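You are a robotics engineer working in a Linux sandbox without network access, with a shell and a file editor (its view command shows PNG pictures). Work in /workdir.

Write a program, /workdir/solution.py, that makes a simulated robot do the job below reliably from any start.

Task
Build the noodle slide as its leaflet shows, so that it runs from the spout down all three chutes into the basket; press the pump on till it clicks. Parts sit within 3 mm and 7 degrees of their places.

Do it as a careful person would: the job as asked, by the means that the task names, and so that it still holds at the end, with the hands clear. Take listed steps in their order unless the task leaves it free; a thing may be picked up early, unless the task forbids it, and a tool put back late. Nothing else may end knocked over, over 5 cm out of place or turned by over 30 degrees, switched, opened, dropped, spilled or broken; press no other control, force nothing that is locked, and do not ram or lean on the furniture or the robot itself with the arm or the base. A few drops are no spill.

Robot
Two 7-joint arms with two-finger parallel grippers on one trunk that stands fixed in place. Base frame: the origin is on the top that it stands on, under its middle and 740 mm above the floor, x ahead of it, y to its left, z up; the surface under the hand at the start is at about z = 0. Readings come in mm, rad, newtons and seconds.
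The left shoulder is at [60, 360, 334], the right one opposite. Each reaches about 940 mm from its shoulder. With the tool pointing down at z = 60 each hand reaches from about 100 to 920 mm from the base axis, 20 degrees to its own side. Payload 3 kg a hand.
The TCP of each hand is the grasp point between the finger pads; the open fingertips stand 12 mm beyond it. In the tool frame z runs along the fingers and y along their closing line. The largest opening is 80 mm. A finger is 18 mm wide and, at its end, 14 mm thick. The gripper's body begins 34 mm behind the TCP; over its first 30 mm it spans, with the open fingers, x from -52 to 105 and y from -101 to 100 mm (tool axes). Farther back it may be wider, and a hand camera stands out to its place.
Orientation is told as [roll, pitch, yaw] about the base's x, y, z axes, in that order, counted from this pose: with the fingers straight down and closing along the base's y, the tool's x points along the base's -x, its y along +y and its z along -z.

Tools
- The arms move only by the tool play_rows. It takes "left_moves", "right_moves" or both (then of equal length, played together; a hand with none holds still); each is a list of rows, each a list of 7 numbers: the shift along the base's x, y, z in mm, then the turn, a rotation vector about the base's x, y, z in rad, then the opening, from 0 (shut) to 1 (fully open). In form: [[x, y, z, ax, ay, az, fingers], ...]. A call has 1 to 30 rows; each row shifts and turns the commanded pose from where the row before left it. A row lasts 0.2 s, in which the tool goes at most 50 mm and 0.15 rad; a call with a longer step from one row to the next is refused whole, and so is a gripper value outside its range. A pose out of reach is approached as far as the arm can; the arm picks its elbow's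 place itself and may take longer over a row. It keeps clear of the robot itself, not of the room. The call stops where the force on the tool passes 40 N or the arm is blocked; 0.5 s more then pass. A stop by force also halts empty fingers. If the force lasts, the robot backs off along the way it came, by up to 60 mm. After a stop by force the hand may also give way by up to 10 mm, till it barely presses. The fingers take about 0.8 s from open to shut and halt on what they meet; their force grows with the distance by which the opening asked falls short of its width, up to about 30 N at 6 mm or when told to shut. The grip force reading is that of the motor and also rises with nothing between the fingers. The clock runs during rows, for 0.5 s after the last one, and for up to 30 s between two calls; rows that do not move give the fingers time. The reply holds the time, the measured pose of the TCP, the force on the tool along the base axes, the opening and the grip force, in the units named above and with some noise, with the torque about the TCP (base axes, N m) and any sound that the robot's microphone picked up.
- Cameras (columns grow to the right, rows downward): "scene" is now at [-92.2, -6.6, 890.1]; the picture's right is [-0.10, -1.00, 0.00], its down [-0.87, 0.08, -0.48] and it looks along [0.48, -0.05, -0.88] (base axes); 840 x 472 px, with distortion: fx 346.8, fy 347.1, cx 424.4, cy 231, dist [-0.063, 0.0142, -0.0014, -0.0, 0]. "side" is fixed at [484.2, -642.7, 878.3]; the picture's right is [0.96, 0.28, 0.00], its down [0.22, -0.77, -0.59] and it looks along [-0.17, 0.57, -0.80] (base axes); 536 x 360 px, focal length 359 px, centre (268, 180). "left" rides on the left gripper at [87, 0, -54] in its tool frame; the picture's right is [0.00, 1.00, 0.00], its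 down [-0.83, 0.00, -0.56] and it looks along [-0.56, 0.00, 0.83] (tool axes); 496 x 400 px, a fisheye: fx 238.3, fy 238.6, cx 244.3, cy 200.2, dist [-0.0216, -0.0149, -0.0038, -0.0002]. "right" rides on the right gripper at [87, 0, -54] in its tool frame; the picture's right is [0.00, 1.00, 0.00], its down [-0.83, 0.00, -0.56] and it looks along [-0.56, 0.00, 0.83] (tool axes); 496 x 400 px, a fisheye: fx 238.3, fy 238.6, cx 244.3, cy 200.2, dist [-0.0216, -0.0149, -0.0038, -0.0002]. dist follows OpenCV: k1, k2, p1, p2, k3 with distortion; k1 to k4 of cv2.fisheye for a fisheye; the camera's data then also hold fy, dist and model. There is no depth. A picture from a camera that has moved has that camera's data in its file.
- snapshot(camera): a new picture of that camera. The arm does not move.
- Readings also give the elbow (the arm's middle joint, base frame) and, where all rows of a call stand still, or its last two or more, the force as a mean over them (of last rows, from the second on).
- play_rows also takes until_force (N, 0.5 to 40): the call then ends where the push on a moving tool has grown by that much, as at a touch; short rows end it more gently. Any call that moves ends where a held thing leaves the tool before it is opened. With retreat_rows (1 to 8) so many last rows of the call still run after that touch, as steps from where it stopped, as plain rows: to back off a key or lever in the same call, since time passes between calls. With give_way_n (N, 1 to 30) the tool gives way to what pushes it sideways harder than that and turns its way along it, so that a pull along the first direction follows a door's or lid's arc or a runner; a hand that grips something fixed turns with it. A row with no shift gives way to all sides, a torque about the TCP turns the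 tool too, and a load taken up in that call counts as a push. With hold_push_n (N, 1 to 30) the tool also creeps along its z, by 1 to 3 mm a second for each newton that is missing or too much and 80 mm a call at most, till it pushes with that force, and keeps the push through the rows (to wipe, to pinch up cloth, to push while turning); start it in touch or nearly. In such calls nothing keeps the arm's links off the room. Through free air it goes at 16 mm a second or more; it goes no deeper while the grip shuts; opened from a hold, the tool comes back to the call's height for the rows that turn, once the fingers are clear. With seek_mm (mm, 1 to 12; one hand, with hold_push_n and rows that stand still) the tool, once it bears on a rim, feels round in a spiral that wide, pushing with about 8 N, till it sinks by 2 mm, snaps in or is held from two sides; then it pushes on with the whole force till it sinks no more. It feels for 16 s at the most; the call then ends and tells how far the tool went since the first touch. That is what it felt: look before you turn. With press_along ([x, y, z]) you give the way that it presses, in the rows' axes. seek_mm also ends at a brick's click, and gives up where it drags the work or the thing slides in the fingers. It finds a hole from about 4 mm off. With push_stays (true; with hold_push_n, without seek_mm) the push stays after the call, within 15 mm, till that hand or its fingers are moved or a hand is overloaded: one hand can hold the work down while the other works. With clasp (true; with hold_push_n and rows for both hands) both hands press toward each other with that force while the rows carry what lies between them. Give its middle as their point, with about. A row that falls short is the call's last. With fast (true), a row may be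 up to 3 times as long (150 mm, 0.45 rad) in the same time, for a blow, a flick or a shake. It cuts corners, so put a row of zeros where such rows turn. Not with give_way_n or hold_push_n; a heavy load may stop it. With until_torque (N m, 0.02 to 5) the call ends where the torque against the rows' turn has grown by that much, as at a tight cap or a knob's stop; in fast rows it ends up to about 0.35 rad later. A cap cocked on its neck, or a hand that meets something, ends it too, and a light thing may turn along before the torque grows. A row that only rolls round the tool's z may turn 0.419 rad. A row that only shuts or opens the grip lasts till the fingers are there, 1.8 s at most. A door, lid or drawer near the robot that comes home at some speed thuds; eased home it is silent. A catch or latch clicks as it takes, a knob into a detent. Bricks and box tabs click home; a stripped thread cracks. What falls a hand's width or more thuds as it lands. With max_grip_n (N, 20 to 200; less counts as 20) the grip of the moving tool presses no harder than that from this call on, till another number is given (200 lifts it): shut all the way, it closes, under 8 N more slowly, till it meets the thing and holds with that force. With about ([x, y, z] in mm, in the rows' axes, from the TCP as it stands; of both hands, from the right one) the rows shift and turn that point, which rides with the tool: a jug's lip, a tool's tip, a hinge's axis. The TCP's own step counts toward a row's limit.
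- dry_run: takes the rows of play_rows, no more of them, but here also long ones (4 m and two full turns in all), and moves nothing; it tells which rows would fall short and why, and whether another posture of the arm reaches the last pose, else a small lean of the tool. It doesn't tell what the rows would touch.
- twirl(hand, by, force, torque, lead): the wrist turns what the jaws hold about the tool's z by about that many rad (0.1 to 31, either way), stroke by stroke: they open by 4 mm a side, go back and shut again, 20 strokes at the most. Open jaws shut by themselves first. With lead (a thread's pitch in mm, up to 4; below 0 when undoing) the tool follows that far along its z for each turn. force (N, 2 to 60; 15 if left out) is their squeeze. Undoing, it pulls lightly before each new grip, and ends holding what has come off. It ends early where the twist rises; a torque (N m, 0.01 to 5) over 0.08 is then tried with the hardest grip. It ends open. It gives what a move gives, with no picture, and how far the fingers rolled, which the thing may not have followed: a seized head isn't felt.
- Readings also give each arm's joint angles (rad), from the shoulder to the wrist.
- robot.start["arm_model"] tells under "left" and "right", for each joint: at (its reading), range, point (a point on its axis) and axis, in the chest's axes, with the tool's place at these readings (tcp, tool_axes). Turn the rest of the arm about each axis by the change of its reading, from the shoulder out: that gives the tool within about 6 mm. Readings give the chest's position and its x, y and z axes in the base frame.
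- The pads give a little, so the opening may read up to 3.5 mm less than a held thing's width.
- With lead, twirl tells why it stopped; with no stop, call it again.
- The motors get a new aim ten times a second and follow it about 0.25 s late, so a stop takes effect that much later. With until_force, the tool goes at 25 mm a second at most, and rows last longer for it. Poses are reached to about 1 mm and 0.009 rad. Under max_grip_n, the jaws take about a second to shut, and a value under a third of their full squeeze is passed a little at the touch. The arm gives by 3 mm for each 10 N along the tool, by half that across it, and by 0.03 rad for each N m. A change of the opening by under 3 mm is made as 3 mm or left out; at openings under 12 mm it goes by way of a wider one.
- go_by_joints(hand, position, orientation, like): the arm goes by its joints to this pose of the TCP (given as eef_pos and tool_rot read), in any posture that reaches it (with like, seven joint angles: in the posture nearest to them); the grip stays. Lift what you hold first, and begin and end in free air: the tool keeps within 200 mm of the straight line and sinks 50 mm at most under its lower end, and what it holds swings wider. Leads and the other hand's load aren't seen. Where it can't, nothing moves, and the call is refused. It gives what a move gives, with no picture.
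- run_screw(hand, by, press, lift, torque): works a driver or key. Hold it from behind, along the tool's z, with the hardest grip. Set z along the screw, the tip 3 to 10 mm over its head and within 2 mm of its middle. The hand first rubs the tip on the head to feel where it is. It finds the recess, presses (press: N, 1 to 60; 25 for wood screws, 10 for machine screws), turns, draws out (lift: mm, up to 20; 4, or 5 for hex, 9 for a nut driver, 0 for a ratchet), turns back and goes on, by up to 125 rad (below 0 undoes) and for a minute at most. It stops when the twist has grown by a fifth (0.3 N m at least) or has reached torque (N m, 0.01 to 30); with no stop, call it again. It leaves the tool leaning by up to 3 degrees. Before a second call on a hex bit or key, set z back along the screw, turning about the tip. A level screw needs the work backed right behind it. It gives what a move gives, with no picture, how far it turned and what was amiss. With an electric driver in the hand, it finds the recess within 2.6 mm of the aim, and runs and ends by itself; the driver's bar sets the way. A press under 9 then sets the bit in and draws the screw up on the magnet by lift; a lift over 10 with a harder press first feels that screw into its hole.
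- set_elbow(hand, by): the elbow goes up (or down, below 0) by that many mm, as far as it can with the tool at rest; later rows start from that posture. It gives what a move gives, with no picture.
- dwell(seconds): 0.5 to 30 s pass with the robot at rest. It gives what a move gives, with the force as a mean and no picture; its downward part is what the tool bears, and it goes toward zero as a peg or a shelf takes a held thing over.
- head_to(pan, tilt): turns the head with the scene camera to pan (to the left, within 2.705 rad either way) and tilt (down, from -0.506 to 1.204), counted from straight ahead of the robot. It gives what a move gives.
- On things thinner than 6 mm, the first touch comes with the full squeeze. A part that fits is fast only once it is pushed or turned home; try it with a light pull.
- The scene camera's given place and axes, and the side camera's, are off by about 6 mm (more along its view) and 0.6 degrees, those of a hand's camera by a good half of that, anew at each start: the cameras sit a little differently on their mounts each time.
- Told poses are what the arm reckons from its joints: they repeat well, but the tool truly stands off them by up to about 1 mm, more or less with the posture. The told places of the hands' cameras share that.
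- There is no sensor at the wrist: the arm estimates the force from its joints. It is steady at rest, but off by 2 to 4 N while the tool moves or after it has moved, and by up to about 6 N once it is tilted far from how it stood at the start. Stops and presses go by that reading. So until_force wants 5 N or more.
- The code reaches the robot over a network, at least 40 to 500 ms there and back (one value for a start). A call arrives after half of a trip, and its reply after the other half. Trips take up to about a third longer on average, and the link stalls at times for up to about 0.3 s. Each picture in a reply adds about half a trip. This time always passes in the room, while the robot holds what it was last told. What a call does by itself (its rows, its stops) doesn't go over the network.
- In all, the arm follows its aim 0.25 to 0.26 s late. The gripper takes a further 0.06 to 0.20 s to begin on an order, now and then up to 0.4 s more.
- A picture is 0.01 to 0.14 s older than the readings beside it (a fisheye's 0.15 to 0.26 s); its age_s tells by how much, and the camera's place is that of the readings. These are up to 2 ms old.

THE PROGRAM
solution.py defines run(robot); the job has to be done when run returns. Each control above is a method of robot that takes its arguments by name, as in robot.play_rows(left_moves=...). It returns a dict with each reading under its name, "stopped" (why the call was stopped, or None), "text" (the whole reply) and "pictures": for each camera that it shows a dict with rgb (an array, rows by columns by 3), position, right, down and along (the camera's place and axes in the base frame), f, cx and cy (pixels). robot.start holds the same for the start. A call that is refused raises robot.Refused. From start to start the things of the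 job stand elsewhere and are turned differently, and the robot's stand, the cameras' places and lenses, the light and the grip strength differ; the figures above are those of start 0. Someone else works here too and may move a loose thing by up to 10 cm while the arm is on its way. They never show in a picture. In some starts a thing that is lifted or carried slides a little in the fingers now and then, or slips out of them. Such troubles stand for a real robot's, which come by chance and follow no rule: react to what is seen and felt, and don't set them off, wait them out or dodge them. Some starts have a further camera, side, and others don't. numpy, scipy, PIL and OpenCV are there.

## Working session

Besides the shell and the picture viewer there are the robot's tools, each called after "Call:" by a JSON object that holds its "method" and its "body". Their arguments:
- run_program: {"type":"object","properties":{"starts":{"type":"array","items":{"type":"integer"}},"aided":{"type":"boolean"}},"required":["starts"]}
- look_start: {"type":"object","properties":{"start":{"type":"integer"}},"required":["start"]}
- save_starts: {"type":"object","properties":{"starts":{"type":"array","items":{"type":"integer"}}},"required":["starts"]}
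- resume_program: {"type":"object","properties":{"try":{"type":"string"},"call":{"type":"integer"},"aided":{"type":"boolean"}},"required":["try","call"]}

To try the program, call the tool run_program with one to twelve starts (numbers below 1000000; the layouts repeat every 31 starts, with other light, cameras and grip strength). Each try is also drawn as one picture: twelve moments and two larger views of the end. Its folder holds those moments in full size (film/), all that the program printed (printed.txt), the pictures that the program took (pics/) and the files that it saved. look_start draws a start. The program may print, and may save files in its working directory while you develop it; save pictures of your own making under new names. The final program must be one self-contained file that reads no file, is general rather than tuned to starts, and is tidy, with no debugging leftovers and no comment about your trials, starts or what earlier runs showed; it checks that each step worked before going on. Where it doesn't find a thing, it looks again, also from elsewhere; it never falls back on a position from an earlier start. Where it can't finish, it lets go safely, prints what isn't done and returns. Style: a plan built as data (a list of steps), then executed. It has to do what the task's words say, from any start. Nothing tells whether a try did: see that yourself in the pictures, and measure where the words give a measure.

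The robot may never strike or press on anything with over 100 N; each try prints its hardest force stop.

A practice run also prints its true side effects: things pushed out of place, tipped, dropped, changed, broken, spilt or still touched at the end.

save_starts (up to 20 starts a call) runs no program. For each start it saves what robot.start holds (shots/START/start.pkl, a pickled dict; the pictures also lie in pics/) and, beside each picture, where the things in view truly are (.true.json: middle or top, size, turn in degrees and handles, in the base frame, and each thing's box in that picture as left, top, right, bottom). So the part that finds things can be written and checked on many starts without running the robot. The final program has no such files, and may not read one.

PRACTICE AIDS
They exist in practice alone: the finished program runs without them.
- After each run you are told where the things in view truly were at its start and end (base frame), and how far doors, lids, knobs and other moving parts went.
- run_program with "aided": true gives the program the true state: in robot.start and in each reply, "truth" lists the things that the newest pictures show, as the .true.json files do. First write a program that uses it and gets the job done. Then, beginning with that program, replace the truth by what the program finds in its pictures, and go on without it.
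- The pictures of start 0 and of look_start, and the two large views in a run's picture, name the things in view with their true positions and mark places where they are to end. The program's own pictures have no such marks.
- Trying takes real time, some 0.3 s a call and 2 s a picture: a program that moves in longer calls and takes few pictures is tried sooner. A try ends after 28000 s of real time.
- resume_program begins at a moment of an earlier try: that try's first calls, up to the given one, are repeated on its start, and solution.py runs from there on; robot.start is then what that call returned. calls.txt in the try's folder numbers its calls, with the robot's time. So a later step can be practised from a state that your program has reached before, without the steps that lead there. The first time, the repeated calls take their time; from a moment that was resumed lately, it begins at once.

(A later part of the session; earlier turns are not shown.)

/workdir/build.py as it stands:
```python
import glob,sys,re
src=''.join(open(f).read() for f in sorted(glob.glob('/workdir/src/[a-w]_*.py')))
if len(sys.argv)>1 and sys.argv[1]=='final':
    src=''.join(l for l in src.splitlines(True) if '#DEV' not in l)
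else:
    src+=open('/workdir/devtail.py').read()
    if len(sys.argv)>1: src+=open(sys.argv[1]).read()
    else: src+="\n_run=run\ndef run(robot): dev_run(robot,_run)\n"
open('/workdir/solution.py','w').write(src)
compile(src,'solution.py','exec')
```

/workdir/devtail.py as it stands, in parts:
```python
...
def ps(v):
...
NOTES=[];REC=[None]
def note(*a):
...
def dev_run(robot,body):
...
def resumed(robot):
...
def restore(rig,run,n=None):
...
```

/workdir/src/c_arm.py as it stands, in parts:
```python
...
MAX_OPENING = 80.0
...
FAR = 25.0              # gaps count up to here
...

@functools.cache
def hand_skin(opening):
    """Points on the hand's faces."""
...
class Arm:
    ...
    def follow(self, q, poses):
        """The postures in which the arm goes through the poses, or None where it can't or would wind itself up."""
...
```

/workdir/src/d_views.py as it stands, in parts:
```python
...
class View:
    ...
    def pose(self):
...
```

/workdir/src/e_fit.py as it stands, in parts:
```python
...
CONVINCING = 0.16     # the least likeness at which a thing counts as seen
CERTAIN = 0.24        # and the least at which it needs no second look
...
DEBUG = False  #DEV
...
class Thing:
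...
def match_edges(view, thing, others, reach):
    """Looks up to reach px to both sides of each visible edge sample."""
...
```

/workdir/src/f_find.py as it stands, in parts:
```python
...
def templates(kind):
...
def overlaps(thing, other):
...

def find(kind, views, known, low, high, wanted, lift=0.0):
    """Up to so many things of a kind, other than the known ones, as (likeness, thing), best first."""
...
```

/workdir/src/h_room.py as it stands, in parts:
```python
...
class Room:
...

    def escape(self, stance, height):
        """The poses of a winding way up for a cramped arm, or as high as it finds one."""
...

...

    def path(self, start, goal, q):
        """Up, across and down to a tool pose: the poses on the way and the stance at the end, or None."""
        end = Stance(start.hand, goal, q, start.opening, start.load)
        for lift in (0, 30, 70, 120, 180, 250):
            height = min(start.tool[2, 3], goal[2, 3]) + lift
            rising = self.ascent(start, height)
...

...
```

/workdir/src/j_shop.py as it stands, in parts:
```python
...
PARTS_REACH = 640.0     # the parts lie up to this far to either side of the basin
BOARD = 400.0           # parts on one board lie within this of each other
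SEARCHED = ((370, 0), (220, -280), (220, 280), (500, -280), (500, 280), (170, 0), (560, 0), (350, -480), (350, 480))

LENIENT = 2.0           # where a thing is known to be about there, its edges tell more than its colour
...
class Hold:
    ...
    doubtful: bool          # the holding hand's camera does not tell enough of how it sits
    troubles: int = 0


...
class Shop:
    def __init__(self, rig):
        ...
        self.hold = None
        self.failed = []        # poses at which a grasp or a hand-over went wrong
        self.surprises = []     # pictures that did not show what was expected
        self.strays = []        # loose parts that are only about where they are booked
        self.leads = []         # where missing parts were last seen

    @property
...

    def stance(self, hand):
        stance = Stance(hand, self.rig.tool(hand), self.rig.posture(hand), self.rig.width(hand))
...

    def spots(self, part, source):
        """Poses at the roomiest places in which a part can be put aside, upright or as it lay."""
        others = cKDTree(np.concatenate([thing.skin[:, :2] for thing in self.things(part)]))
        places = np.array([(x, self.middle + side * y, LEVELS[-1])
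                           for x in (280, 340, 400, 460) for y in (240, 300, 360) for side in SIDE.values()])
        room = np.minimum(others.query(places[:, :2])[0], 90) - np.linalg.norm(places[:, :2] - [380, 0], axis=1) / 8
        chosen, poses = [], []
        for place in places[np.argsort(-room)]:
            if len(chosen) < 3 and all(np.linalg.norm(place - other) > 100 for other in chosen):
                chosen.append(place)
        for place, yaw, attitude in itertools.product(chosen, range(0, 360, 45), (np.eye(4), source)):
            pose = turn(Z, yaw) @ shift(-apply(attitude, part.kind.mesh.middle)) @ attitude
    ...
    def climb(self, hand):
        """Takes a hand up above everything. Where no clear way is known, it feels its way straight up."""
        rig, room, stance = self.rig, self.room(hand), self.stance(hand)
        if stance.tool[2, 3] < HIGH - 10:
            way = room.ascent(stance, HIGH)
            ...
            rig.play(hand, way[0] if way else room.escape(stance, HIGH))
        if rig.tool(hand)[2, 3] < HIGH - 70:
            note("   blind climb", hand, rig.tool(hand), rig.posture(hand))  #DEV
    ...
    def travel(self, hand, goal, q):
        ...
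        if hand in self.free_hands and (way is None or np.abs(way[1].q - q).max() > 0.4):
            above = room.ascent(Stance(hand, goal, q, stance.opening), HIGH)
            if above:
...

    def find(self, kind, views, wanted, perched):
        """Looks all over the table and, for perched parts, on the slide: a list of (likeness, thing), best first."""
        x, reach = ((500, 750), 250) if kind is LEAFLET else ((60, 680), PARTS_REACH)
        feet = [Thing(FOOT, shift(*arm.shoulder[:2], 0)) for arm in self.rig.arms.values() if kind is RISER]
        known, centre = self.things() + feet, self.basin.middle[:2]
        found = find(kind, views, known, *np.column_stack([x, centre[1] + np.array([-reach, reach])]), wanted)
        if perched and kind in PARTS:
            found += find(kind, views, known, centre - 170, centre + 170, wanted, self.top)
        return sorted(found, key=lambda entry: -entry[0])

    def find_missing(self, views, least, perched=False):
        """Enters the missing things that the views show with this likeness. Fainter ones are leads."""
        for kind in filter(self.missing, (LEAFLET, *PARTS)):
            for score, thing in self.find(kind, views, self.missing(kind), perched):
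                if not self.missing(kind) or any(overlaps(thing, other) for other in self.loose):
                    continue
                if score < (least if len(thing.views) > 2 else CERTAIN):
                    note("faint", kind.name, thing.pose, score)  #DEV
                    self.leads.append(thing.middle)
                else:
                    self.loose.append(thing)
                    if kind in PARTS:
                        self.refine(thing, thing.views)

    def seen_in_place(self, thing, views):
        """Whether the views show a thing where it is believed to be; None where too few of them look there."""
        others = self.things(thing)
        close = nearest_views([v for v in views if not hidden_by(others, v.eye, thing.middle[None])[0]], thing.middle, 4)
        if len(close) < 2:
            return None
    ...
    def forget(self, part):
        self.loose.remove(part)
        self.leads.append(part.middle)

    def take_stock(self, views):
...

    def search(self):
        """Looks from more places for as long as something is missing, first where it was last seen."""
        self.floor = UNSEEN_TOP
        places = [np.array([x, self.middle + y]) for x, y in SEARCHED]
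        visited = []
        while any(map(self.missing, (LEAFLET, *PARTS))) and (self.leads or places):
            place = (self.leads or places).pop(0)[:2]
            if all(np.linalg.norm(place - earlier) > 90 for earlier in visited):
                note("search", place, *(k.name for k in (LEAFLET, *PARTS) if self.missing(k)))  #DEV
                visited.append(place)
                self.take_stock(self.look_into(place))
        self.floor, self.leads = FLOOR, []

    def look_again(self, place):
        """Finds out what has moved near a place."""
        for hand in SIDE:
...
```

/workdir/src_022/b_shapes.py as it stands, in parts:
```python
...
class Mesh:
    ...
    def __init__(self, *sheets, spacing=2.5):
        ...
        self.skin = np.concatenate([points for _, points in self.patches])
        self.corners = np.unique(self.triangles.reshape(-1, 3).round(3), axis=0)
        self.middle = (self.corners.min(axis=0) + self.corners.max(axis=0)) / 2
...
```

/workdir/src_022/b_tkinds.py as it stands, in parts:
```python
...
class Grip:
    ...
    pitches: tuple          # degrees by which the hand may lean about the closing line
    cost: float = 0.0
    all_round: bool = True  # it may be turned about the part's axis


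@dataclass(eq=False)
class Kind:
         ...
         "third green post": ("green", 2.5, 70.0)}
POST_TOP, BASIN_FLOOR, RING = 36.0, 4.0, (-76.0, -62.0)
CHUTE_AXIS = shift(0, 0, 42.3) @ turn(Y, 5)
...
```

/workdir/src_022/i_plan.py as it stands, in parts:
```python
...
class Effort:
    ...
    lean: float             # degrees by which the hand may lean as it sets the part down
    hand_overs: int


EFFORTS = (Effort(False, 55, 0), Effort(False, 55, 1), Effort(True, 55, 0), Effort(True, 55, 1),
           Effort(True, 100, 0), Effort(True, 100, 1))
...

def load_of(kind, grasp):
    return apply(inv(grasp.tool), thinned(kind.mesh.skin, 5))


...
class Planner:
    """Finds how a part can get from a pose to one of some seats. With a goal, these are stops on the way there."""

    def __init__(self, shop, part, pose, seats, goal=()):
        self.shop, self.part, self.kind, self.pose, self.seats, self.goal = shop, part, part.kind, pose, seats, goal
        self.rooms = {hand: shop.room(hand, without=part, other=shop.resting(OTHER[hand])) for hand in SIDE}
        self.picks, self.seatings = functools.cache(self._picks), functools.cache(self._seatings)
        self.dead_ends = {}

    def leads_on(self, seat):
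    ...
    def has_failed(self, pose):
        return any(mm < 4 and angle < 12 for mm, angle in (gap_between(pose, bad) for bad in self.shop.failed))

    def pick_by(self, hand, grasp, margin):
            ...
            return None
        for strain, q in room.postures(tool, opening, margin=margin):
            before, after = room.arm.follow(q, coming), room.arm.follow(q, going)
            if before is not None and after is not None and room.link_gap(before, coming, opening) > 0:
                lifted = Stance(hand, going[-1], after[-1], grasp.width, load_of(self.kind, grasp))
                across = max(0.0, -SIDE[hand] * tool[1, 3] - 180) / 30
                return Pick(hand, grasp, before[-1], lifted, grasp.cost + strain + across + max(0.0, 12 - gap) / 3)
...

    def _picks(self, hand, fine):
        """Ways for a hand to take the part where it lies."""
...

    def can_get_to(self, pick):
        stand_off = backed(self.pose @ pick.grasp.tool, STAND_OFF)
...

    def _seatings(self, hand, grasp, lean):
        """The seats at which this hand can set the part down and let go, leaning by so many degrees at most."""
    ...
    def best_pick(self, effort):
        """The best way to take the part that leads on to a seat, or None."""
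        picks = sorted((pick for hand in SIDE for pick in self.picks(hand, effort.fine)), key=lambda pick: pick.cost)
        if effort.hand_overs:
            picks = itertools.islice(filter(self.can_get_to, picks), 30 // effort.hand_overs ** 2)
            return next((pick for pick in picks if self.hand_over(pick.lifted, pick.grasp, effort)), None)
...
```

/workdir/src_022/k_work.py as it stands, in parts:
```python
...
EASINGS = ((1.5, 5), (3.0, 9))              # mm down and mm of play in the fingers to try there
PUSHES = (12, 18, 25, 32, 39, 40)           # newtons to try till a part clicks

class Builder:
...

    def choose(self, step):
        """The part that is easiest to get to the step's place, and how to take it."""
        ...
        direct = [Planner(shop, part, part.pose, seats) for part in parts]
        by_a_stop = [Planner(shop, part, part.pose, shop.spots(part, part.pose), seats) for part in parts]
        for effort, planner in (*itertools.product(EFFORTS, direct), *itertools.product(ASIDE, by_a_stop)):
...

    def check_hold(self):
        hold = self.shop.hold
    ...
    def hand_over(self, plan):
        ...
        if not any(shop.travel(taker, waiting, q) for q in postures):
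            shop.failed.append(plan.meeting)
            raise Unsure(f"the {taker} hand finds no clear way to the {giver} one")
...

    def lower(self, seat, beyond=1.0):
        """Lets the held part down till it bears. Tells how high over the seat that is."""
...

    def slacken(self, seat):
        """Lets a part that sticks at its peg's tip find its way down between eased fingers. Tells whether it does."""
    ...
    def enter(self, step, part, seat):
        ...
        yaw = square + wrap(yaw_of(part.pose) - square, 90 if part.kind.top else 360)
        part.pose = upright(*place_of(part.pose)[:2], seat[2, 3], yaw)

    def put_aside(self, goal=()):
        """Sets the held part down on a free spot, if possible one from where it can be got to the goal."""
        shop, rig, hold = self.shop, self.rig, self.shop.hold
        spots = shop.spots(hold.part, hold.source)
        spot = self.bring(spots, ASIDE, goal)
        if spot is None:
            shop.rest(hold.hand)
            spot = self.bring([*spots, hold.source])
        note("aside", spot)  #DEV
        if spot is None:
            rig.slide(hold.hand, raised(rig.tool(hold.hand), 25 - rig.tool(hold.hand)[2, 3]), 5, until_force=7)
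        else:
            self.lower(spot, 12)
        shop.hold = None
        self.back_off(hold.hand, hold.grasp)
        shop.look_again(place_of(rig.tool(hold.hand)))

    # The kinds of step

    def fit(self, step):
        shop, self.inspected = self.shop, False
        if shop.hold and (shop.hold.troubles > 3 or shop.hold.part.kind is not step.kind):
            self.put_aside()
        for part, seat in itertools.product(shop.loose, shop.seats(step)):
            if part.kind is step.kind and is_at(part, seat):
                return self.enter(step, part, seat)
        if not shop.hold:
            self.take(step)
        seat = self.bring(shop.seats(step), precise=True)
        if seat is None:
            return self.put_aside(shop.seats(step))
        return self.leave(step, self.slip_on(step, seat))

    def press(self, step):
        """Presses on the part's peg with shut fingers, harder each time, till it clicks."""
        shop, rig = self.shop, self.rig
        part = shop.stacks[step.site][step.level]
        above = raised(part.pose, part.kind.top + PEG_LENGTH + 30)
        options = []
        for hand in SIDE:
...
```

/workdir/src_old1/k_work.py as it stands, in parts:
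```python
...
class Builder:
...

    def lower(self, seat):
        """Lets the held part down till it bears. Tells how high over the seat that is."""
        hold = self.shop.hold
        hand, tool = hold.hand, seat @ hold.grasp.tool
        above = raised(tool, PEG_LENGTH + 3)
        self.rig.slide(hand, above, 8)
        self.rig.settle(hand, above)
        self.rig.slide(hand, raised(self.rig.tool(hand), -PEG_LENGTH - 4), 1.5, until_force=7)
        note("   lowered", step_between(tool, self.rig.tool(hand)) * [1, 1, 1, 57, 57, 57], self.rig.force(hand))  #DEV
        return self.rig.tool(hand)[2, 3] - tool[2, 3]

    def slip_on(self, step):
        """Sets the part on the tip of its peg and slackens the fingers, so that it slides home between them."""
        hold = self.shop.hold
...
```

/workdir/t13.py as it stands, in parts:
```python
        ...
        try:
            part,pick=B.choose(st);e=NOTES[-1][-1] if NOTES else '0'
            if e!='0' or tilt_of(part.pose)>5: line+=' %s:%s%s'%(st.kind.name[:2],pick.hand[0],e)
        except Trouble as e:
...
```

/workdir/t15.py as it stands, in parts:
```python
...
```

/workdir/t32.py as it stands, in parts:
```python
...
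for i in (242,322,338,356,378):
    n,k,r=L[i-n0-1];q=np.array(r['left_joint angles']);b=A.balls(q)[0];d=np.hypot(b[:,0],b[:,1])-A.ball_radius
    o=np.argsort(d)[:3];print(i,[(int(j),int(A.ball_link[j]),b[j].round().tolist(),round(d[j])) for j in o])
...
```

```bash
cd /workdir && export OMP_NUM_THREADS=1 OPENBLAS_NUM_THREADS=1; cat > ed.py <<'EOF'
from sub import *
# planner
sub('i_plan','''    cost: float = 0.0

    @property
    def lean(self):''','''    cost: float = 0.0
    rough: bool = False     # the part may shift as the fingers shut

    @property
    def lean(self):''')
sub('i_plan','''    hand_overs: int

''','''    hand_overs: int
    rough: bool = False     # pinches, in place of the kind's own grasps

''')
sub('i_plan','''on the way

''','''on the way
ANYHOW = (*ASIDE, Effort(True, 65, 0, rough=True))      # for getting it out of the way

''')
sub('i_plan','''@functools.cache
def all_grasps''','''def pinches_of(kind, pose):
    """Rough grasps, wherever the part is narrow enough between two even sides."""
    skin, found = apply(pose, kind.mesh.skin), []
    for yaw, pitch, roll in itertools.product(range(0, 360, 15), (0, 20, -20, 40, -40, 55, -55), (0, 25, -25)):
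        axes = turn(Z, yaw) @ turn(Y, pitch) @ turn(X, roll) @ FINGERS_DOWN
        x, y, z = (skin @ axes[:3, :3]).T
        for middle, depth in itertools.product(np.arange(x.min(), x.max(), max(6.0, np.ptp(x) / 12)), (11, 17, 24)):
            aside = np.abs(x - middle)
            tip = z[aside < 9].min() + depth
            within, around = y[(aside < 8) & (z < tip - 2) & (z > tip - 19)], y[(aside < 12) & (z < tip + 3)]
            if len(within) > 8 and np.ptp(within) > max(4, np.ptp(around) - 2) and np.ptp(around) < MAX_OPENING - 12:
                tool = inv(pose) @ axes @ shift(middle, (around.min() + around.max()) / 2, tip - 12)
                cost = np.linalg.norm(place_of(tool) - kind.mesh.middle) / 25 + 22 / depth + 4 * abs(middle - x.mean()) / np.ptp(x)
                found.append(Grasp(tool, np.ptp(within), round(np.ptp(around)) + 10.0, cost, rough=True))
    return [grasp for grasp in found if not depth_in_floor(kind, pose, grasp)]


@functools.cache
def all_grasps''')
sub('i_plan','''        return any(mm < 4 and angle < 12 for mm, angle in (gap_between(pose, bad) for bad in self.shop.failed))
''','''        return any(np.less(gap_between(pose, bad), within).all() for bad, within in self.shop.failed)
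''')
redef('i_plan','    def _picks(self','    def can_get_to','''    def _picks(self, hand, fine, rough):
        """Ways for a hand to take the part where it lies."""
        options = []
        for grasp in pinches_of(self.kind, self.pose) if rough else grasps_of(self.kind, self.pose, fine):
            tool = self.pose @ grasp.tool
            tilt, slant = tilt_of(tool @ FINGERS_DOWN), np.degrees(np.arcsin(min(1.0, abs(tool[2, 1]))))
            short = depth_in_floor(self.kind, self.pose, grasp) / -tool[2, 2] if tilt < 62 else np.inf
            if short < 5:
                cost = grasp.cost + tilt / 15 + slant / 20 + short / 3 + (grasp.lean / 15 if grasp.lean < 55 and not rough else 0)
                options.append(replace(grasp, tool=backed(grasp.tool, short), cost=cost))
        picks = (self.pick_by(hand, grasp, 0 if fine else 10) for grasp in sorted(options, key=lambda g: g.cost))
        return list(itertools.islice(filter(None, picks), 150 if fine else 60))

''')
sub('i_plan','self.picks(hand, effort.fine))','self.picks(hand, effort.fine, effort.rough))')
# shop
sub('j_shop','''        self.failed = []        # poses at which a grasp or a hand-over went wrong
''','''        self.failed = []        # poses at which a grasp or a hand-over went wrong, and how near (mm, degrees) is as bad
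''')
sub('j_shop','''        self.leads = []         # where missing parts were last seen
''','''        self.leads = []         # missing things as they were last seen, or faintly seen
''')
sub('j_shop','''    troubles: int = 0
''','''    in_the_way: bool        # it was taken only to be put aside
    troubles: int = 0
''')
sub('j_shop','''    def stance(self, hand):''','''    def lodged(self):
        """The loose parts that lie in or on the slide."""
        return [part for part in self.loose if (np.abs(apply(inv(self.basin.pose), part.middle)[:2]) < BASIN_RIM).all()]

    def neighbours(self, part):
        """What can be taken away around a part, nearest first."""
        tops = [stack[-1] for stack in self.stacks.values() if stack and not stack[-1].clicked]
        outline = cKDTree(part.skin[:, :2])
        gaps = {other: outline.query(other.skin[:, :2])[0].min() for other in self.loose + tops
                if other is not part and other.kind in PARTS}
        return sorted((other for other in gaps if gaps[other] < 100), key=gaps.get)

    def remove(self, part):
        for parts in (self.loose, *self.stacks.values()):
            if part in parts:
                parts.remove(part)

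    def stance(self, hand):''')
sub('b_tkinds','''POST_TOP, BASIN_FLOOR, RING = 36.0, 4.0, (-76.0, -62.0)''','''POST_TOP, BASIN_FLOOR, BASIN_RIM, RING = 36.0, 4.0, (140.0, 115.0), (-76.0, -62.0)''')
redef('j_shop','''        places = np.array([(x, self.middle + side''','''        for place, yaw, attitude''','''        places = np.array([(x, self.middle + side * y, LEVELS[-1])
                           for x in (280, 340, 400, 460, 570, 610) for y in (240, 300, 360, 420) for side in SIDE.values()])
        room = np.minimum(others.query(places[:, :2])[0], 90) - np.linalg.norm(places[:, :2] - [380, 0], axis=1) / 8
        chosen, poses = [], []
        for place in places[np.argsort(-room - 40 * (places[:, 0] > BOARDS_END))]:
            if len(chosen) < 4 and all(np.linalg.norm(place - other) > 100 for other in chosen):
                chosen.append(place)
''')
sub('j_shop','''BOARD = 400.0           # parts on one board lie within this of each other
''','''BOARD = 400.0           # parts on one board lie within this of each other
BOARDS_END = 530.0      # farther ahead the table is bare, and free of the boards' pegs
''')
redef('j_shop','    def find(self, kind','    def seen_in_place','''    def find(self, kind, views, wanted, perched):
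        """Looks all over the table and, for perched parts, on the slide: a list of (likeness, thing), best first."""
        x, reach = ((500, 750), 250) if kind is LEAFLET else ((60, 680), PARTS_REACH)
        feet = [Thing(FOOT, shift(*arm.shoulder[:2], 0)) for arm in self.rig.arms.values() if kind is RISER]
        known, centre = self.things() + feet, self.basin.middle[:2]
        found = find(kind, views, known, *np.column_stack([x, centre[1] + np.array([-reach, reach])]), wanted)
        if perched and kind in PARTS:
            found += find(kind, views, known, centre - 170, centre + 170, wanted, self.top)
        for lead in self.leads:
            if lead.kind is kind and kind in PARTS:
                found += seen_near(kind, [lead.pose], views, known, 5.0)
        return sorted(found, key=lambda entry: -entry[0])

    def find_missing(self, views, least, perched=False):
        """Enters the missing things that enough of the views show with this likeness. Fainter ones are leads."""
        for kind in filter(self.missing, (LEAFLET, *PARTS)):
            for score, thing in self.find(kind, views, self.missing(kind), perched):
                if not self.missing(kind) or any(overlaps(thing, other) for other in self.loose):
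                    continue
                count = len(witnesses(thing, self.things()))
                if count < 2 or score < (least if count > 2 else STRIKING):
                    note("faint", kind.name, thing.pose, score, count)  #DEV
                    self.leads.append(thing)
                else:
                    self.loose.append(thing)
                    if kind in PARTS:
                        self.refine(thing, thing.views)

''')
sub('j_shop','''        self.loose.remove(part)
        self.leads.append(part.middle)
''','''        self.remove(part)
        self.leads.append(part)
''')
redef('j_shop','    def search(self','    def look_again','''    def search(self):
        """Looks from more places for as long as something is missing, first where it was last seen."""
        self.floor, visited = UNSEEN_TOP, []
        while True:
            places = [lead.middle[:2] for lead in self.leads if self.missing(lead.kind)]
            places += [np.array([x, self.middle + y]) for x, y in SEARCHED if any(map(self.missing, (LEAFLET, *PARTS)))]
            places = [place for place in places if all(np.linalg.norm(place - earlier) > 90 for earlier in visited)]
            if not places:
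                break
            note("search", places[0], *(k.name for k in (LEAFLET, *PARTS) if self.missing(k)))  #DEV
            visited.append(places[0])
            self.take_stock(self.look_into(places[0]))
        self.floor, self.leads = FLOOR, []

''')
sub('e_fit','''GAMMA =''','''STRIKING = 0.30       # and the least at which two pictures are enough
GAMMA =''')
redef('f_find','def find(kind',None,'''def seen_near(kind, guesses, views, others, cell):
    """The best fit within a cell or so of the guessed poses, as a list of (likeness, thing); empty if it is poor."""
    close = nearest_views(views, apply(guesses[0], kind.mesh.middle), 7)
    if len(close) < min(2, len(views)):
        return []
    _, thing = best_fit(kind, guesses, close, others, (1.4 * cell, cell, 3))
    score, thing = best_rival(thing, close, others, (cell, 4, 3))
    DEBUG and print('   ',kind.name,round(score,2),thing.middle.round(),len(close))  #DEV
    thing.views = close
    return [(score, thing)] if score > CONVINCING and not any(overlaps(thing, other) for other in others) else []


def witnesses(thing, others):
    """Those of the thing's views that show enough of it, and bear it out each on its own."""
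    edges = [match_edges(view, thing, others, 2) for view in thing.views]
    return [view for view, seen in zip(thing.views, edges)
            if seen is not None and seen.length.sum() > 50 and likeness(thing, [view], others) > 0.8 * CONVINCING]


def find(kind, views, known, low, high, wanted, lift=0.0):
    """Up to so many things of a kind, other than the known ones, as (likeness, thing), best first."""
    cell, poses = templates(kind)[:2]
    places, scores = proposals(kind, views, known, low, high, lift)
    found = []
    for _ in range(wanted + 7):
        if scores.max(initial=0) < 0.12 or sum(score > CERTAIN and len(thing.views) > 2 for score, thing in found) == wanted:
            break
        near = np.linalg.norm(places - places[scores.max(axis=0).argmax()], axis=1) < 12 + kind.mesh.radius / 5
        local = np.where(near, scores, 0)
        guesses = [shift(places[local[k].argmax()]) @ poses[k] for k in np.argsort(-local.max(axis=1))[:14]]
        scores[:, near] = 0
        for score, thing in seen_near(kind, guesses, views, known + [thing for _, thing in found], cell):
            found.append((score, thing))
            scores[:, cKDTree(thing.skin[:, :2]).query(places[:, :2])[0] < 8] = 0
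    return sorted(found, key=lambda entry: -entry[0])
''')
# builder
redef('k_work','    def choose(self','    def check_hold','''    def planners(self, step):
        """Efforts and planners, from the plainest way to get on with the step to the last resort."""
        shop, seats, lodged = self.shop, self.shop.seats(step), self.shop.lodged()
        parts = sorted((part for part in lodged or shop.loose if part.kind is step.kind),
                       key=lambda part: (tilt_of(part.pose) // 10, np.linalg.norm(part.middle - shop.basin.middle)))
        yield from itertools.product(EFFORTS, [Planner(shop, part, part.pose, seats) for part in parts])
        yield from itertools.product(ASIDE, [Planner(shop, part, part.pose, shop.spots(part), seats) for part in parts])
        stuck = lodged or parts
        for part in stuck + [other for part in stuck[:1] for other in shop.neighbours(part)]:
            yield from itertools.product(ANYHOW, [Planner(shop, part, part.pose, shop.spots(part), clearing=True)])

    def choose(self, step):
        """The planner of the part that is to be taken next, and how to take it."""
        for effort, planner in self.planners(step):
            pick = planner.best_pick(effort)
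            if pick:
                note("effort", planner.kind.name, "c%d" % ANYHOW.index(effort) if planner.clearing else "a" if planner.goal else EFFORTS.index(effort)) if effort is not EFFORTS[0] else None  #DEV
                return planner, pick
        self.shop.strays += [part for part in self.shop.lodged() or self.shop.loose if part.kind is step.kind]
        raise Trouble(f"no {step.kind.name} is to be {'seen' if self.shop.missing(step.kind) else 'got at'}")

    def grip(self, hand, part, grasp):
        """Goes in from the stand-off and shuts the fingers on the part."""
        tool = part.pose @ grasp.tool
        self.rig.slide(hand, backed(tool, STAND_OFF - 10))
        stopped = self.rig.slide(hand, tool, 5, until_force=10)
        if not stopped and gap_between(self.rig.tool(hand), tool)[0] < 4:
            self.rig.fingers(hand, 0)
        note("   gripped", part.kind.name, self.rig.width(hand), grasp.width, inv(tool) @ self.rig.tool(hand), self.rig.force(hand))  #DEV
        if self.rig.asked[hand] or abs(self.rig.width(hand) - grasp.width + 1) > 3.5 + grasp.rough * grasp.width / 5:
            self.shop.failed.append((tool, NARROWLY))
            self.back_off(hand, grasp)
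            raise Trouble(f"the fingers did not get hold of the {part.kind.name}")
        return replace(grasp, tool=inv(part.pose) @ self.rig.tool(hand))

    def approach(self, part, pick):
        """Brings the hand to the stand-off, and has a close look. Tells whether the pick is still good."""
        shop, hand, before = self.shop, pick.hand, part.pose
        note("pick", hand, part.pose, part.pose @ pick.grasp.tool, pick.grasp.lean)  #DEV
        shop.rest(OTHER[hand])
        self.rig.fingers(hand, pick.grasp.opening)
        shop.failed.append((before @ pick.grasp.tool, WIDELY))
        self.travel(hand, backed(before @ pick.grasp.tool, STAND_OFF), pick.q)
        shop.failed.pop()
        if part in shop.loose:
            shop.sight_loose(part, self.rig.look(hand))
        else:
            shop.sight_basin(self.rig.look(hand))
        planned, pick.grasp = before @ pick.grasp.tool, kept_still(part.kind, pick.grasp, before, part.pose)
        distance, angle = gap_between(planned, part.pose @ pick.grasp.tool)
        return distance < 5 and angle < 10 and (not part.kind.top or abs(wrap(yaw_of(inv(before) @ part.pose), 90)) < 6)

    def take(self, step):
        for _ in range(3):
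            planner, pick = self.choose(step)
            part, hand = planner.part, pick.hand
            if self.approach(part, pick):
                grasp = self.grip(hand, part, pick.grasp)
                self.shop.remove(part)
                self.shop.hold = Hold(hand, part, grasp, part.pose, part.kind.hides_socket, planner.clearing)
                self.rig.slide(hand, raised(self.rig.tool(hand), LIFT), 5, until_force=15)
                return self.check_hold()
        raise Trouble(f"the {part.kind.name} is not seen clearly")

''')
sub('k_work','''PUSHES =''','''NARROWLY, WIDELY = (4, 12), (35, 20)        # mm and degrees around a pose that went wrong
PUSHES =''')
sub('k_work','shop.failed.append(plan.meeting)','shop.failed.append((plan.meeting, NARROWLY))')
redef('k_work','    def lower(self','    def slacken','''    def lower(self, seat):
        """Lets the held part down till it bears. Tells how high over the seat that is."""
        hold, rig = self.shop.hold, self.rig
        hand, tool = hold.hand, seat @ hold.grasp.tool
        above = raised(tool, PEG_LENGTH + 3)
        if rig.slide(hand, above, 8, until_force=15):
            raise Trouble(f"the {hold.part.kind.name} did not get over its place")
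        rig.settle(hand, above)
        rig.slide(hand, raised(rig.tool(hand), -PEG_LENGTH - 4), 1.5, until_force=7)
        note("   lowered", step_between(tool, rig.tool(hand)) * [1, 1, 1, 57, 57, 57], rig.force(hand))  #DEV
        return rig.tool(hand)[2, 3] - tool[2, 3]

''')
sub('k_work','''        part.pose = upright(*place_of(part.pose)[:2], seat[2, 3], yaw)
''','''        part.pose, part.views = upright(*place_of(part.pose)[:2], seat[2, 3], yaw), []
''')
redef('k_work','    def put_aside(self','    def press(self','''    def put_aside(self, goal=()):
        """Sets the held part down on a free spot, if possible one from where it can be got to the goal."""
        shop, rig, hold = self.shop, self.rig, self.shop.hold
        shop.rest(OTHER[hold.hand])
        spots = shop.spots(hold.part, hold.source)
        spot = self.bring(spots, ASIDE, goal) if goal else None
        if spot is None:
            spot = self.bring(spots, ASIDE)
        if spot is None:
            shop.withdraw(hold.hand)
            spot = self.bring([*spots, hold.source], ASIDE + EFFORTS)
        note("aside", spot)  #DEV
        hand, tool = hold.hand, rig.tool(hold.hand)
        rig.slide(hand, raised(tool, 20 - tool[2, 3] if spot is None else -HOVER - 12), 3, until_force=7)
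        shop.hold, hold.part.pose = None, rig.tool(hand) @ inv(hold.grasp.tool)
        note("   set down", hold.part.pose, rig.force(hand))  #DEV
        self.back_off(hand, hold.grasp)
        if shop.room(hand).is_clear(replace(shop.stance(hand), opening=MAX_OPENING), [rig.tool(hand)], TIGHT):
            rig.fingers(hand, MAX_OPENING)
        shop.leads.append(hold.part)
        shop.look_again(hold.part.middle)

    # The kinds of step

    def fit(self, step):
        shop, self.inspected = self.shop, False
        for part, seat in itertools.product(shop.loose, shop.seats(step)):
            if part.kind is step.kind and is_at(part, seat):
                return self.enter(step, part, seat)
        if not shop.hold:
            self.take(step)
        if shop.hold.in_the_way or shop.hold.troubles > 3 or shop.hold.part.kind is not step.kind:
            return self.put_aside()
        seat = self.bring(shop.seats(step), precise=True)
        if seat is None:
            return self.put_aside(shop.seats(step))
        return self.leave(step, self.slip_on(step, seat))

''')
sub('i_plan','''    """Finds how a part can get from a pose to one of some seats. With a goal, these are stops on the way there."""

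    def __init__(self, shop, part, pose, seats, goal=()):
        self.shop, self.part, self.kind, self.pose, self.seats, self.goal = shop, part, part.kind, pose, seats, goal
''','''    """Finds how a part can get from a pose to one of some seats.

    With a goal, these are stops on the way there; for clearing, they are only places out of the way."""

    def __init__(self, shop, part, pose, seats, goal=(), clearing=False):
        self.shop, self.part, self.kind, self.pose = shop, part, part.kind, pose
        self.seats, self.goal, self.clearing = seats, goal, clearing
''')
sub('j_shop','''    def spots(self, part, source):
        """Poses at the roomiest places in which a part can be put aside, upright or as it lay."""
''','''    def spots(self, part, source):
        """Poses at the roomiest places in which a part can be put aside, upright or as it lay at its source."""
''')
sub('k_work','shop.spots(part)','shop.spots(part, part.pose)',0)
sub('t13.py',"part,pick=B.choose(st);e=NOTES[-1][-1] if NOTES else '0'","pl,pick=B.choose(st);part=pl.part;e=NOTES[-1].split()[-1] if NOTES else '0'")
sub('t13.py',"line+=' %s:%s%s'%(st.kind.name[:2],pick.hand[0],e)","line+=' %s:%s%s'%(part.kind.name[:2],pick.hand[0],e)\n            if part.kind is not st.kind: part=[p for p in shop.loose if p.kind is st.kind][0]")
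EOF
python ed.py; python build.py; (python t13.py "['022_start98:135','022_start99:481','022_start93:48',3]" & python t13.py "['022_start100:113','022_start104:494',0,6]"; wait)
```

```text
022_start100:113 pu:l3 jo:r1
022_start98:135 pu:rc2 ch:l2
022_start104:494 sp13:FAIL(121.7 234.5 15.6 y170.3 t92.0)
0 pu:r1 jo:r4 jo:l3 ch:l1
6 di:l1 pu:l1 jo:r1 jo:l1 jo:l1 jo:r1 sp:l0Traceback (most recent call last):
  File "/workdir/t13.py", line 15, in <module>
    shop.loose.remove(part);part.pose=shop.seats(st)[0];shop.stacks[st.site].append(part)
    ~~~~~~~~~~~~~~~~~^^^^^^
ValueError: list.remove(x): x not in list
```

```bash
cd /workdir && export OMP_NUM_THREADS=1 OPENBLAS_NUM_THREADS=1; cat > x9.py <<'EOF'
from why import *
import why
for r in eval(sys.argv[1]):
    shop=getworld(r);st=[s for s in PLAN if not Builder(shop).is_done(s)][0];print('lodged',[p.kind.name for p in shop.lodged()])
    for part in shop.lodged() or [p for p in shop.loose if p.kind is st.kind]:
        t0=time.time();G=pinches_of(part.kind,part.pose);print(r,st,ps(part.pose),len(G),time.time()-t0)
        why.grasps_of=lambda k,p,f:G
        sp=shop.spots(part,part.pose);print(len(sp),{tuple(place_of(s)[:2].round(-2)) for s in sp})
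        pl=Planner(shop,part,part.pose,sp)
        for hand in SIDE:
            print('  ',hand,reasons(pl,hand,True,0),time.time()-t0);P=pl.picks(hand,True,True)
            for p in sorted(P,key=lambda p:p.cost)[:4]:
                print('     ',ps(part.pose@p.grasp.tool),'w%.0f c%.1f'%(p.grasp.width,p.cost),p.q,len(pl.seatings(hand,p.grasp,65)),bool(pl.delivery(p.lifted,p.grasp,ANYHOW[2])),pl.can_get_to(p))
EOF
(python x9.py "['022_start99:481']" > tmp/o1 & python x9.py "['022_start104:494']"; wait; cat tmp/o1)
```

```text
lodged []
022_start104:494 fit spout (black post) (121.7 234.5 15.6 y170.3 t92.0) 577 0.7084364891052246
64 {(np.float64(600.0), np.float64(300.0)), (np.float64(500.0), np.float64(300.0)), (np.float64(400.0), np.float64(-100.0)), (np.float64(400.0), np.float64(-200.0)), (np.float64(500.0), np.float64(-300.0)), (np.float64(500.0), np.float64(500.0)), (np.float64(600.0), np.float64(500.0)), (np.float64(600.0), np.float64(-300.0)), (np.float64(600.0), np.float64(-400.0)), (np.float64(600.0), np.float64(400.0))}
   left {'links': 373, 'noIK': 199, 'gap': 2, 'gapway': 3} 6.547929286956787
   right {'links': 563, 'ascent': 4, 'noIK': 5, 'gap': 2, 'gapway': 3} 14.346879482269287
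      (124.6 228.8 21.4 y105.0 t20.0) w28 c9.8 [ 0.46  0.71  0.83  2.23 -1.19  0.29  0.39] 9 False False
      (121.5 228.3 21.4 y90.0 t20.0) w27 c12.9 [ 0.59  0.63  0.74  2.23 -1.3   0.28  0.83] 11 False False
      (123.6 234.3 23.5 y105.0 t20.0) w29 c15.2 [ 0.46  0.72  0.84  2.21 -1.18  0.31  0.39] 11 False False
      (123.1 236.7 16.9 y105.0 t20.0) w30 c16.1 [ 0.49  0.74  0.82  2.2  -1.2   0.3   0.4 ] 11 False False
lodged ['chute']
022_start99:481 fit chute (third green post) (372.2 -12.0 10.1 y-90.5 t28.3) 1170 0.6853170394897461
63 {(np.float64(300.0), np.float64(-100.0)), (np.float64(400.0), np.float64(-100.0)), (np.float64(600.0), np.float64(-200.0)), (np.float64(600.0), np.float64(-300.0)), (np.float64(600.0), np.float64(400.0))}
   left {'gap': 762, 'links': 27, 'ok lean60': 73, 'self': 164, 'ascent': 12, 'ok lean45': 33, 'ok lean75': 79, 'ok lean30': 6, 'gapway': 9, 'ok lean90': 5} 7.193465709686279
      (357.0 -49.3 62.9 y90.0 t20.0) w39 c6.3 [ 0.51  0.45  0.53  2.06 -0.46  1.06 -3.38] 13 False True
      (356.0 -72.3 65.1 y90.0 t0.0) w39 c6.7 [ 0.28  0.33  0.67  2.31 -0.36  0.61 -3.49] 26 False True
      (357.3 -74.2 64.3 y105.0 t0.0) w44 c7.0 [ 0.3   0.33  0.65  2.3  -0.35  0.61 -3.24] 25 False True
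      (356.4 -65.1 68.1 y90.0 t20.0) w39 c7.0 [ 0.54  0.47  0.53  2.   -0.46  1.09 -3.37] 12 False True
   right {'gap': 762, 'ok lean60': 84, 'self': 164, 'ok lean75': 79, 'ok lean30': 9, 'ok lean45': 19, 'ascent': 8, 'gapway': 9, 'links': 3, 'follow': 14, 'noIK': 14, 'ok lean90': 5} 21.700523853302002
      (356.0 -72.3 65.1 y90.0 t0.0) w39 c6.2 [ 0.77 -0.   -0.    2.69  0.    0.46 -0.8 ] 16 False True
      (357.0 -49.3 62.9 y90.0 t20.0) w39 c6.3 [ 0.87  0.01 -0.04  2.73  1.04  0.27 -1.74] 8 False True
      (357.3 -74.2 64.3 y105.0 t0.0) w44 c6.4 [ 0.77 -0.   -0.    2.69  0.    0.45 -1.07] 16 False True
      (356.6 -57.8 60.3 y90.0 t0.0) w39 c6.5 [ 0.79  0.04 -0.    2.66  0.    0.45 -0.78] 17 False True
```

```bash
cd /workdir && export OMP_NUM_THREADS=1 OPENBLAS_NUM_THREADS=1; cat > ed.py <<'EOF'
from sub import *
redef('h_room','    def escape(self','    def path(self','''    def escape(self, stance):
        """Like ascent, up above everything, but by a winding way where the arm is too cramped for a plain one."""
        plain, ways = self.ascent(stance, HIGH), [([stance.tool], stance.q)]
        for _ in range(0 if plain else 60):
            poses, q = ways.pop()
            if poses[-1][2, 3] > HIGH:
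                return poses, q
            for pose in (nudged(poses[-1], step) for step in WRIGGLES):
                after = self.arm.follow(q, [pose])
                if (after is not None and self.link_gap(after, [pose], stance.opening) > 0
                        and self.is_clear(stance, [pose], min(ROOMY / 2, TIGHT * len(poses)))):
                    ways.append(([*poses, pose], after[0]))
            if not ways:
                break
            ways.sort(key=lambda way: way[0][-1][2, 3] - 12 * self.arm.strain(way[1]) - 3 * len(way[0]))
        return plain

''')
redef('j_shop','''        rig, room, stance = self.rig, self.room(hand), self.stance(hand)
        if stance.tool[2, 3] < HIGH - 10:''','''        if rig.tool(hand)[2, 3] < HIGH - 70:''','''        rig = self.rig
        if rig.tool(hand)[2, 3] < HIGH - 10 and (way := self.room(hand).escape(self.stance(hand))):
            rig.play(hand, way[0])
''')
sub('j_shop','room.ascent(Stance(hand, goal, q, stance.opening), HIGH)','room.escape(Stance(hand, goal, q, stance.opening))')
redef('i_plan','    def can_get_to(self','    def _seatings','''    def standing_off(self, pick):
        return Stance(pick.hand, backed(self.pose @ pick.grasp.tool, STAND_OFF), pick.q, pick.grasp.opening)

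    def can_get_to(self, pick):
        return self.rooms[pick.hand].ascent(self.standing_off(pick), HIGH) is not None

''')
sub('i_plan','''        if effort.hand_overs:
            picks = itertools''','''        if effort.rough:
            return next((pick for pick in picks[::len(picks) // 25 + 1]
                         if all(map(self.rooms[pick.hand].escape, (pick.lifted, self.standing_off(pick))))), None)
        if effort.hand_overs:
            picks = itertools''')
sub('i_plan','''        for strain, q in room.postures(tool, opening, margin=margin):
''','''        load = load_of(self.kind, grasp)
        if min(room.tree.query(apply(t, load), distance_upper_bound=FAR)[0].min() for t in going[1:]) < TIGHT:
            return None
        for strain, q in room.postures(tool, opening, margin=margin):
''')
sub('i_plan','grasp.width, load_of(self.kind, grasp))\n                across','grasp.width, load)\n                across')
sub('i_plan','''def load_of(kind, grasp):
    return apply(inv(grasp.tool), thinned(kind.mesh.skin, 5))
''','''def load_of(kind, grasp):
    return apply(inv(grasp.tool), kind.mesh.sparse_skin)
''')
sub('b_shapes','''        self.corners = np''','''        self.sparse_skin = thinned(self.skin, 5)
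        self.corners = np''')
redef('i_plan','def pinches_of(','@functools.cache\ndef all_grasps','''def pinches_of(kind, pose):
    """Rough grasps, wherever the part is narrow enough between two even sides."""
    skin, found = apply(pose, kind.mesh.skin), []
    for yaw, pitch, roll in itertools.product(range(0, 360, 12), (0, 15, -15, 30, -30, 45, -45, 57, -57), (0, 20, -20)):
        axes = turn(Z, yaw) @ turn(Y, pitch) @ turn(X, roll) @ FINGERS_DOWN
        x, y, z = (skin @ axes[:3, :3]).T
        for middle in np.arange(x.min(), x.max(), max(6.0, np.ptp(x) / 12)):
            aside, fitting = np.abs(x - middle), []
            for depth in (9, 12, 15, 18, 21, 24):
                tip = z[aside < 9].min() + depth
                within, around = y[(aside < 8) & (z < tip - 1) & (z > tip - 19)], y[(aside < 12) & (z < tip + 3)]
                if len(within) > 8 and np.ptp(within) > max(4, np.ptp(around) - 2) and np.ptp(around) < MAX_OPENING - 12:
                    tool = inv(pose) @ axes @ shift(middle, (around.min() + around.max()) / 2, tip - 12)
                    cost = np.linalg.norm(place_of(tool) - kind.mesh.middle) / 12 + 22 / depth
                    fitting.append(Grasp(tool, np.ptp(within), round(np.ptp(around)) + 10.0, cost, rough=True))
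            fitting = [grasp for grasp in fitting if depth_in_floor(kind, pose, grasp) < 0.7]
            found += fitting[:1] + fitting[1:][-1:]
    return found


''')
redef('k_work','''        shop.rest(OTHER[hold.hand])
        spots = shop.spots''','''        note("aside", spot)''','''        spots = shop.spots(hold.part, hold.source)
        spot = self.bring(spots, ASIDE, goal) if goal else None
        for retreat in (None, shop.climb, shop.withdraw):
            if spot is None and retreat:
                retreat(hold.hand)
            if spot is None:
                spot = self.bring(spots, ASIDE)
        if spot is None:
            spot = self.bring([*spots, hold.source])
''')
sub('t13.py',"            if part.kind is not st.kind: part=[p for p in shop.loose if p.kind is st.kind][0]","            if part not in shop.loose or part.kind is not st.kind: line+='!';part=(shop.lodged() or [p for p in shop.loose if p.kind is st.kind])[0]")
sub('x9.py','pl.can_get_to(p))','pl.can_get_to(p),[bool(pl.rooms[hand].escape(s)) for s in (p.lifted,pl.standing_off(p))])')
sub('x9.py',";print(len(sp),{tuple(place_of(s)[:2].round(-2)) for s in sp})","")
EOF
python ed.py; (python x9.py "['022_start99:481']" > tmp/o1 & python x9.py "['022_start104:494']"; wait; cat tmp/o1)
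```

```text
lodged []
022_start104:494 fit spout (black post) (121.7 234.5 15.6 y170.3 t92.0) 1761 2.3346669673919678
   left {'links': 968, 'noIK': 735, 'gap': 19, 'gapway': 31, 'follow': 2, 'ok lean135': 6} 19.070350646972656
      (124.8 235.5 29.3 y-99.6 t48.4) w26 c10.2 [ 1.29  0.13 -0.02  2.8  -0.12  1.06 -0.37] 6 True True [True, True]
      (124.3 237.8 27.4 y-99.6 t48.4) w27 c10.5 [ 1.29  0.13 -0.02  2.8  -0.12  1.05 -0.37] 6 True True [True, True]
      (124.0 229.3 27.0 y-99.6 t48.4) w26 c10.7 [ 1.29  0.15 -0.02  2.78 -0.11  1.06 -0.37] 6 True True [True, True]
      (124.7 244.0 29.7 y-99.6 t48.4) w26 c16.6 [ 1.28  0.11 -0.02  2.82 -0.13  1.05 -0.37] 8 True True [True, True]
   right {'links': 1665, 'gap': 19, 'gapway': 31, 'ascent': 12, 'ok lean105': 7, 'noIK': 25, 'ok lean120': 2} 44.98481750488281
      (123.6 236.6 27.2 y108.0 t30.0) w29 c8.8 [ 0.67  0.64  0.53  2.22 -1.37 -0.08  0.55] 8 False True [True, True]
      (125.2 227.2 26.4 y86.7 t24.8) w26 c9.5 [ 0.91  0.49  0.48  2.23  0.56  0.31 -0.72] 10 True True [True, True]
      (121.8 235.1 29.3 y96.0 t30.0) w27 c10.2 [ 0.92  0.56  0.33  2.11 -1.98 -0.08  1.49] 10 False False [True, True]
      (126.7 232.2 30.4 y86.7 t24.8) w25 c10.2 [ 0.92  0.49  0.47  2.22  0.55  0.32 -0.7 ] 9 True True [True, True]
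lodged ['chute']
022_start99:481 fit chute (third green post) (372.2 -12.0 10.1 y-90.5 t28.3) 2566 2.2682926654815674
   left {'gap': 1704, 'links': 41, 'follow': 441, 'self': 352, 'noIK': 5, 'gapway': 23} 11.086886882781982
   right {'gap': 1704, 'follow': 426, 'self': 352, 'noIK': 56, 'gapway': 23, 'links': 5} 27.14530611038208
```

```bash
cd /workdir && export OMP_NUM_THREADS=1 OPENBLAS_NUM_THREADS=1; cat res.sh; cat > resm.sh <<'EOF'
#!/bin/bash
# resm.sh "[('022_start98',135),...]" [number of steps to do]
cat > e_res.py <<EOT
def run(robot):
    import glob
    def miss(case):
        S=pickle.load(open(glob.glob(f'/workdir/runs/{case[0]}*/states.pkl')[0],'rb'))[0][case[1]]['state']
        return sum(np.abs(np.subtract(S[k],robot.start[k])).sum() for k in ('left_eef_pos','right_eef_pos','left_joint angles','right_joint angles','time'))
    run,n=min($1,key=miss);print('resume',run,n)
    def body(rec):
        rec.n=n;shop=restore(resumed(rec),run,n);B=Builder(shop)
        done=[s for s in PLAN if B.is_done(s)]
        PLAN[:]=PLAN[:len(done)+${2:-99}]
        print('left',len(carry_out(B)));clear_hands(B)
    dev_run(robot,body)
EOT
python build.py e_res.py
EOF
chmod +x resm.sh; ./resm.sh "[('022_start98',135),('022_start100',113),('022_start104',494),('022_start99',481)]" 1; ls runs | tail -5; cat ov.sh
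```

```text
#!/bin/bash
# res.sh RUN CALL
echo "def run(robot): resume(robot,'$1',$2$3)" > e_res.py; python build.py e_res.py
022_start96
022_start97
022_start98
022_start99
023_start93
#!/bin/bash
# overview of a run's notes
grep -E "STEP|placed|lowered|TROUBLE" runs/$1/notes.txt | awk '/STEP/{printf "\n%s %s %s:",$1,$3,$4;next} /lowered/{printf " L(%s)",$5;next} /placed/{printf " P(%s,%s)",$5,$8;next} {printf " T@%s[%s %s %s %s]",$1,$4,$5,$6,$7}'; echo
```

Call:
{"method": "resume_program", "body": {"try": "022_start98", "call": 135}}

```text
start 98: the program ran to its end; ended at 458 s after 65 calls; force stops 0; side effects: none; picture: runs/024_start98/film.png
truly, at the start (base frame, mm): noodle slide basin middle [323.0, 93.0, 25.0], turned -85.0 degrees; bamboo joint middle [205.0, -315.0, 36.0], turned -17.0 degrees; bamboo chute middle [230.0, 399.0, 32.0], turned -110.0 degrees; bamboo joint middle [219.0, -218.0, 36.0], turned 19.0 degrees; bamboo joint middle [373.0, -130.0, 36.0], turned 88.0 degrees; bamboo chute middle [342.0, 378.0, 32.0], turned -83.0 degrees; bamboo joint middle [265.0, -338.0, 36.0], turned -68.0 degrees; bamboo joint middle [211.0, -104.0, 36.0], turned -70.0 degrees; bamboo joint middle [273.0, -272.0, 36.0], turned -15.0 degrees; bamboo chute middle [480.0, 401.0, 32.0], turned -90.0 degrees; noodle basket middle [481.0, -157.0, 33.0], turned 2.0 degrees; spring onion dish middle [461.0, -243.0, 25.0], turned -95.0 degrees; riser pipe middle [465.0, -305.0, 85.0], turned -90.0 degrees; water spout middle [315.0, 533.0, 26.0], turned 174.0 degrees; water pump middle [338.0, -342.0, 28.0], turned 30.0 degrees; noodle slide leaflet middle [651.0, 48.0, 133.0], turned -94.0 degrees
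truly, at the end (base frame, mm): noodle slide basin middle [323.0, 93.0, 25.0], turned -85.0 degrees; bamboo joint middle [205.0, -315.0, 36.0], turned -17.0 degrees; bamboo chute middle [230.0, 399.0, 32.0], turned -110.0 degrees; bamboo joint middle [219.0, -218.0, 36.0], turned 18.0 degrees; bamboo joint middle [373.0, -130.0, 36.0], turned 88.0 degrees; bamboo chute middle [342.0, 378.0, 32.0], turned -83.0 degrees; bamboo joint middle [610.0, 392.0, 28.0], turned 0.0 degrees; bamboo joint middle [211.0, -104.0, 36.0], turned -70.0 degrees; bamboo joint middle [273.0, -272.0, 36.0], turned -15.0 degrees; bamboo chute middle [480.0, 401.0, 32.0], turned -90.0 degrees; noodle basket middle [255.0, 163.0, 29.0], turned 98.0 degrees; spring onion dish middle [328.0, 123.0, 53.0], turned -83.0 degrees; riser pipe middle [465.0, -305.0, 85.0], turned -90.0 degrees; water spout middle [315.0, 533.0, 26.0], turned 174.0 degrees; water pump middle [383.0, 207.0, 67.0], turned 5.0 degrees
resume 022_start98 135
left 0
calls 200 pics 13 cpu 25 clock [458.4]
```

```bash
cd /workdir && cut -c1-170 runs/024_start98/notes.txt
```

```text
135 STEP fit pump (black post) 0
135 effort joint c0
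135 pick left (265.0 -338.1 8.0 y21.0 t0.0) (265.0 -338.1 43.5 y-144.0 t0.0) 0.00
141    loose seen <-1.6 0.7 0.2|0.3 -1.1 1.3> 0.30 2.05
141 joint (264.9 -337.7 8.0 y24.2 t0.0) 0.30 6
144    gripped joint 29.60 30.10 <-0.2 0.0 0.0|0.2 0.1 0.3> [-0.5 -1.5 1.8]
146    held seen <-2.4 0.0 -0.9|-0.1 0.3 0.4> 0.38 24
146 deliver left (609.5 394.8 42.6 y-78.0 t0.3)
148 aside (610.0 392.7 8.1 y90.0 t0.0)
149    stop: stopped in row 18 (left hand): the force on the tool changed by as much as was asked; the 
149    set down (610.3 392.1 1.1 y89.8 t0.1) [1.0 -1.7 1.4]
162 joint (610.4 391.5 -0.1 y-89.5 t0.0) 0.34 3
162 STEP fit pump (black post) 0
162 effort pump 5
162 pick right (272.0 -319.9 29.8 y60.8 t91.9) (300.4 -311.7 30.0 y-71.7 t52.5) 90.00
165    loose seen <0.4 -1.1 0.1|-1.7 -0.8 -0.2> 0.47 0.21
165 pump (272.2 -320.3 28.7 y61.4 t90.4) 0.45 4
168    gripped pump 58.90 59.00 <-0.7 0.5 0.6|0.2 -0.2 -0.0> [-0.6 1.8 -0.1]
170    held seen <-0.3 0.3 -0.0|-0.2 -1.3 -0.1> 0.39 1
170 hand over (400.0 262.7 230.0 y137.1 t106.0) (404.6 264.0 235.1 y10.2 t106.0)
176    held seen <0.1 -0.2 0.0|-0.6 -0.3 -0.7> 0.38 1
179    gripped pump 39.40 40.00 <-0.1 -0.3 0.2|-0.0 0.1 0.2> [-0.8 0.0 1.2]
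184    held seen <-1.5 -0.2 -0.3|0.8 0.3 -1.9> 0.34 1
184 deliver left (383.5 206.7 72.9 y25.4 t59.8)
186    held seen <-0.1 -0.1 0.2|0.2 -0.0 0.5> 0.27 24
186    basin seen <0.1 0.8 0.2|0.1 -0.0 -0.1> 0.36
189    stop: stopped in row 8 (left hand): the force on the tool changed by as much as was asked; the c
189    lowered [-0.4 0.3 9.5 0.1 -0.2 0.0] [-0.2 -0.8 1.3]
193    placed <-0.3 0.2 -0.4|-0.4 -0.5 -0.2> 0.30
196    basin seen <0.0 0.0 0.1|-0.0 -0.0 0.1> 0.33
196    placed <-0.3 0.3 -0.5|0.3 -0.9 0.2> 0.27
```

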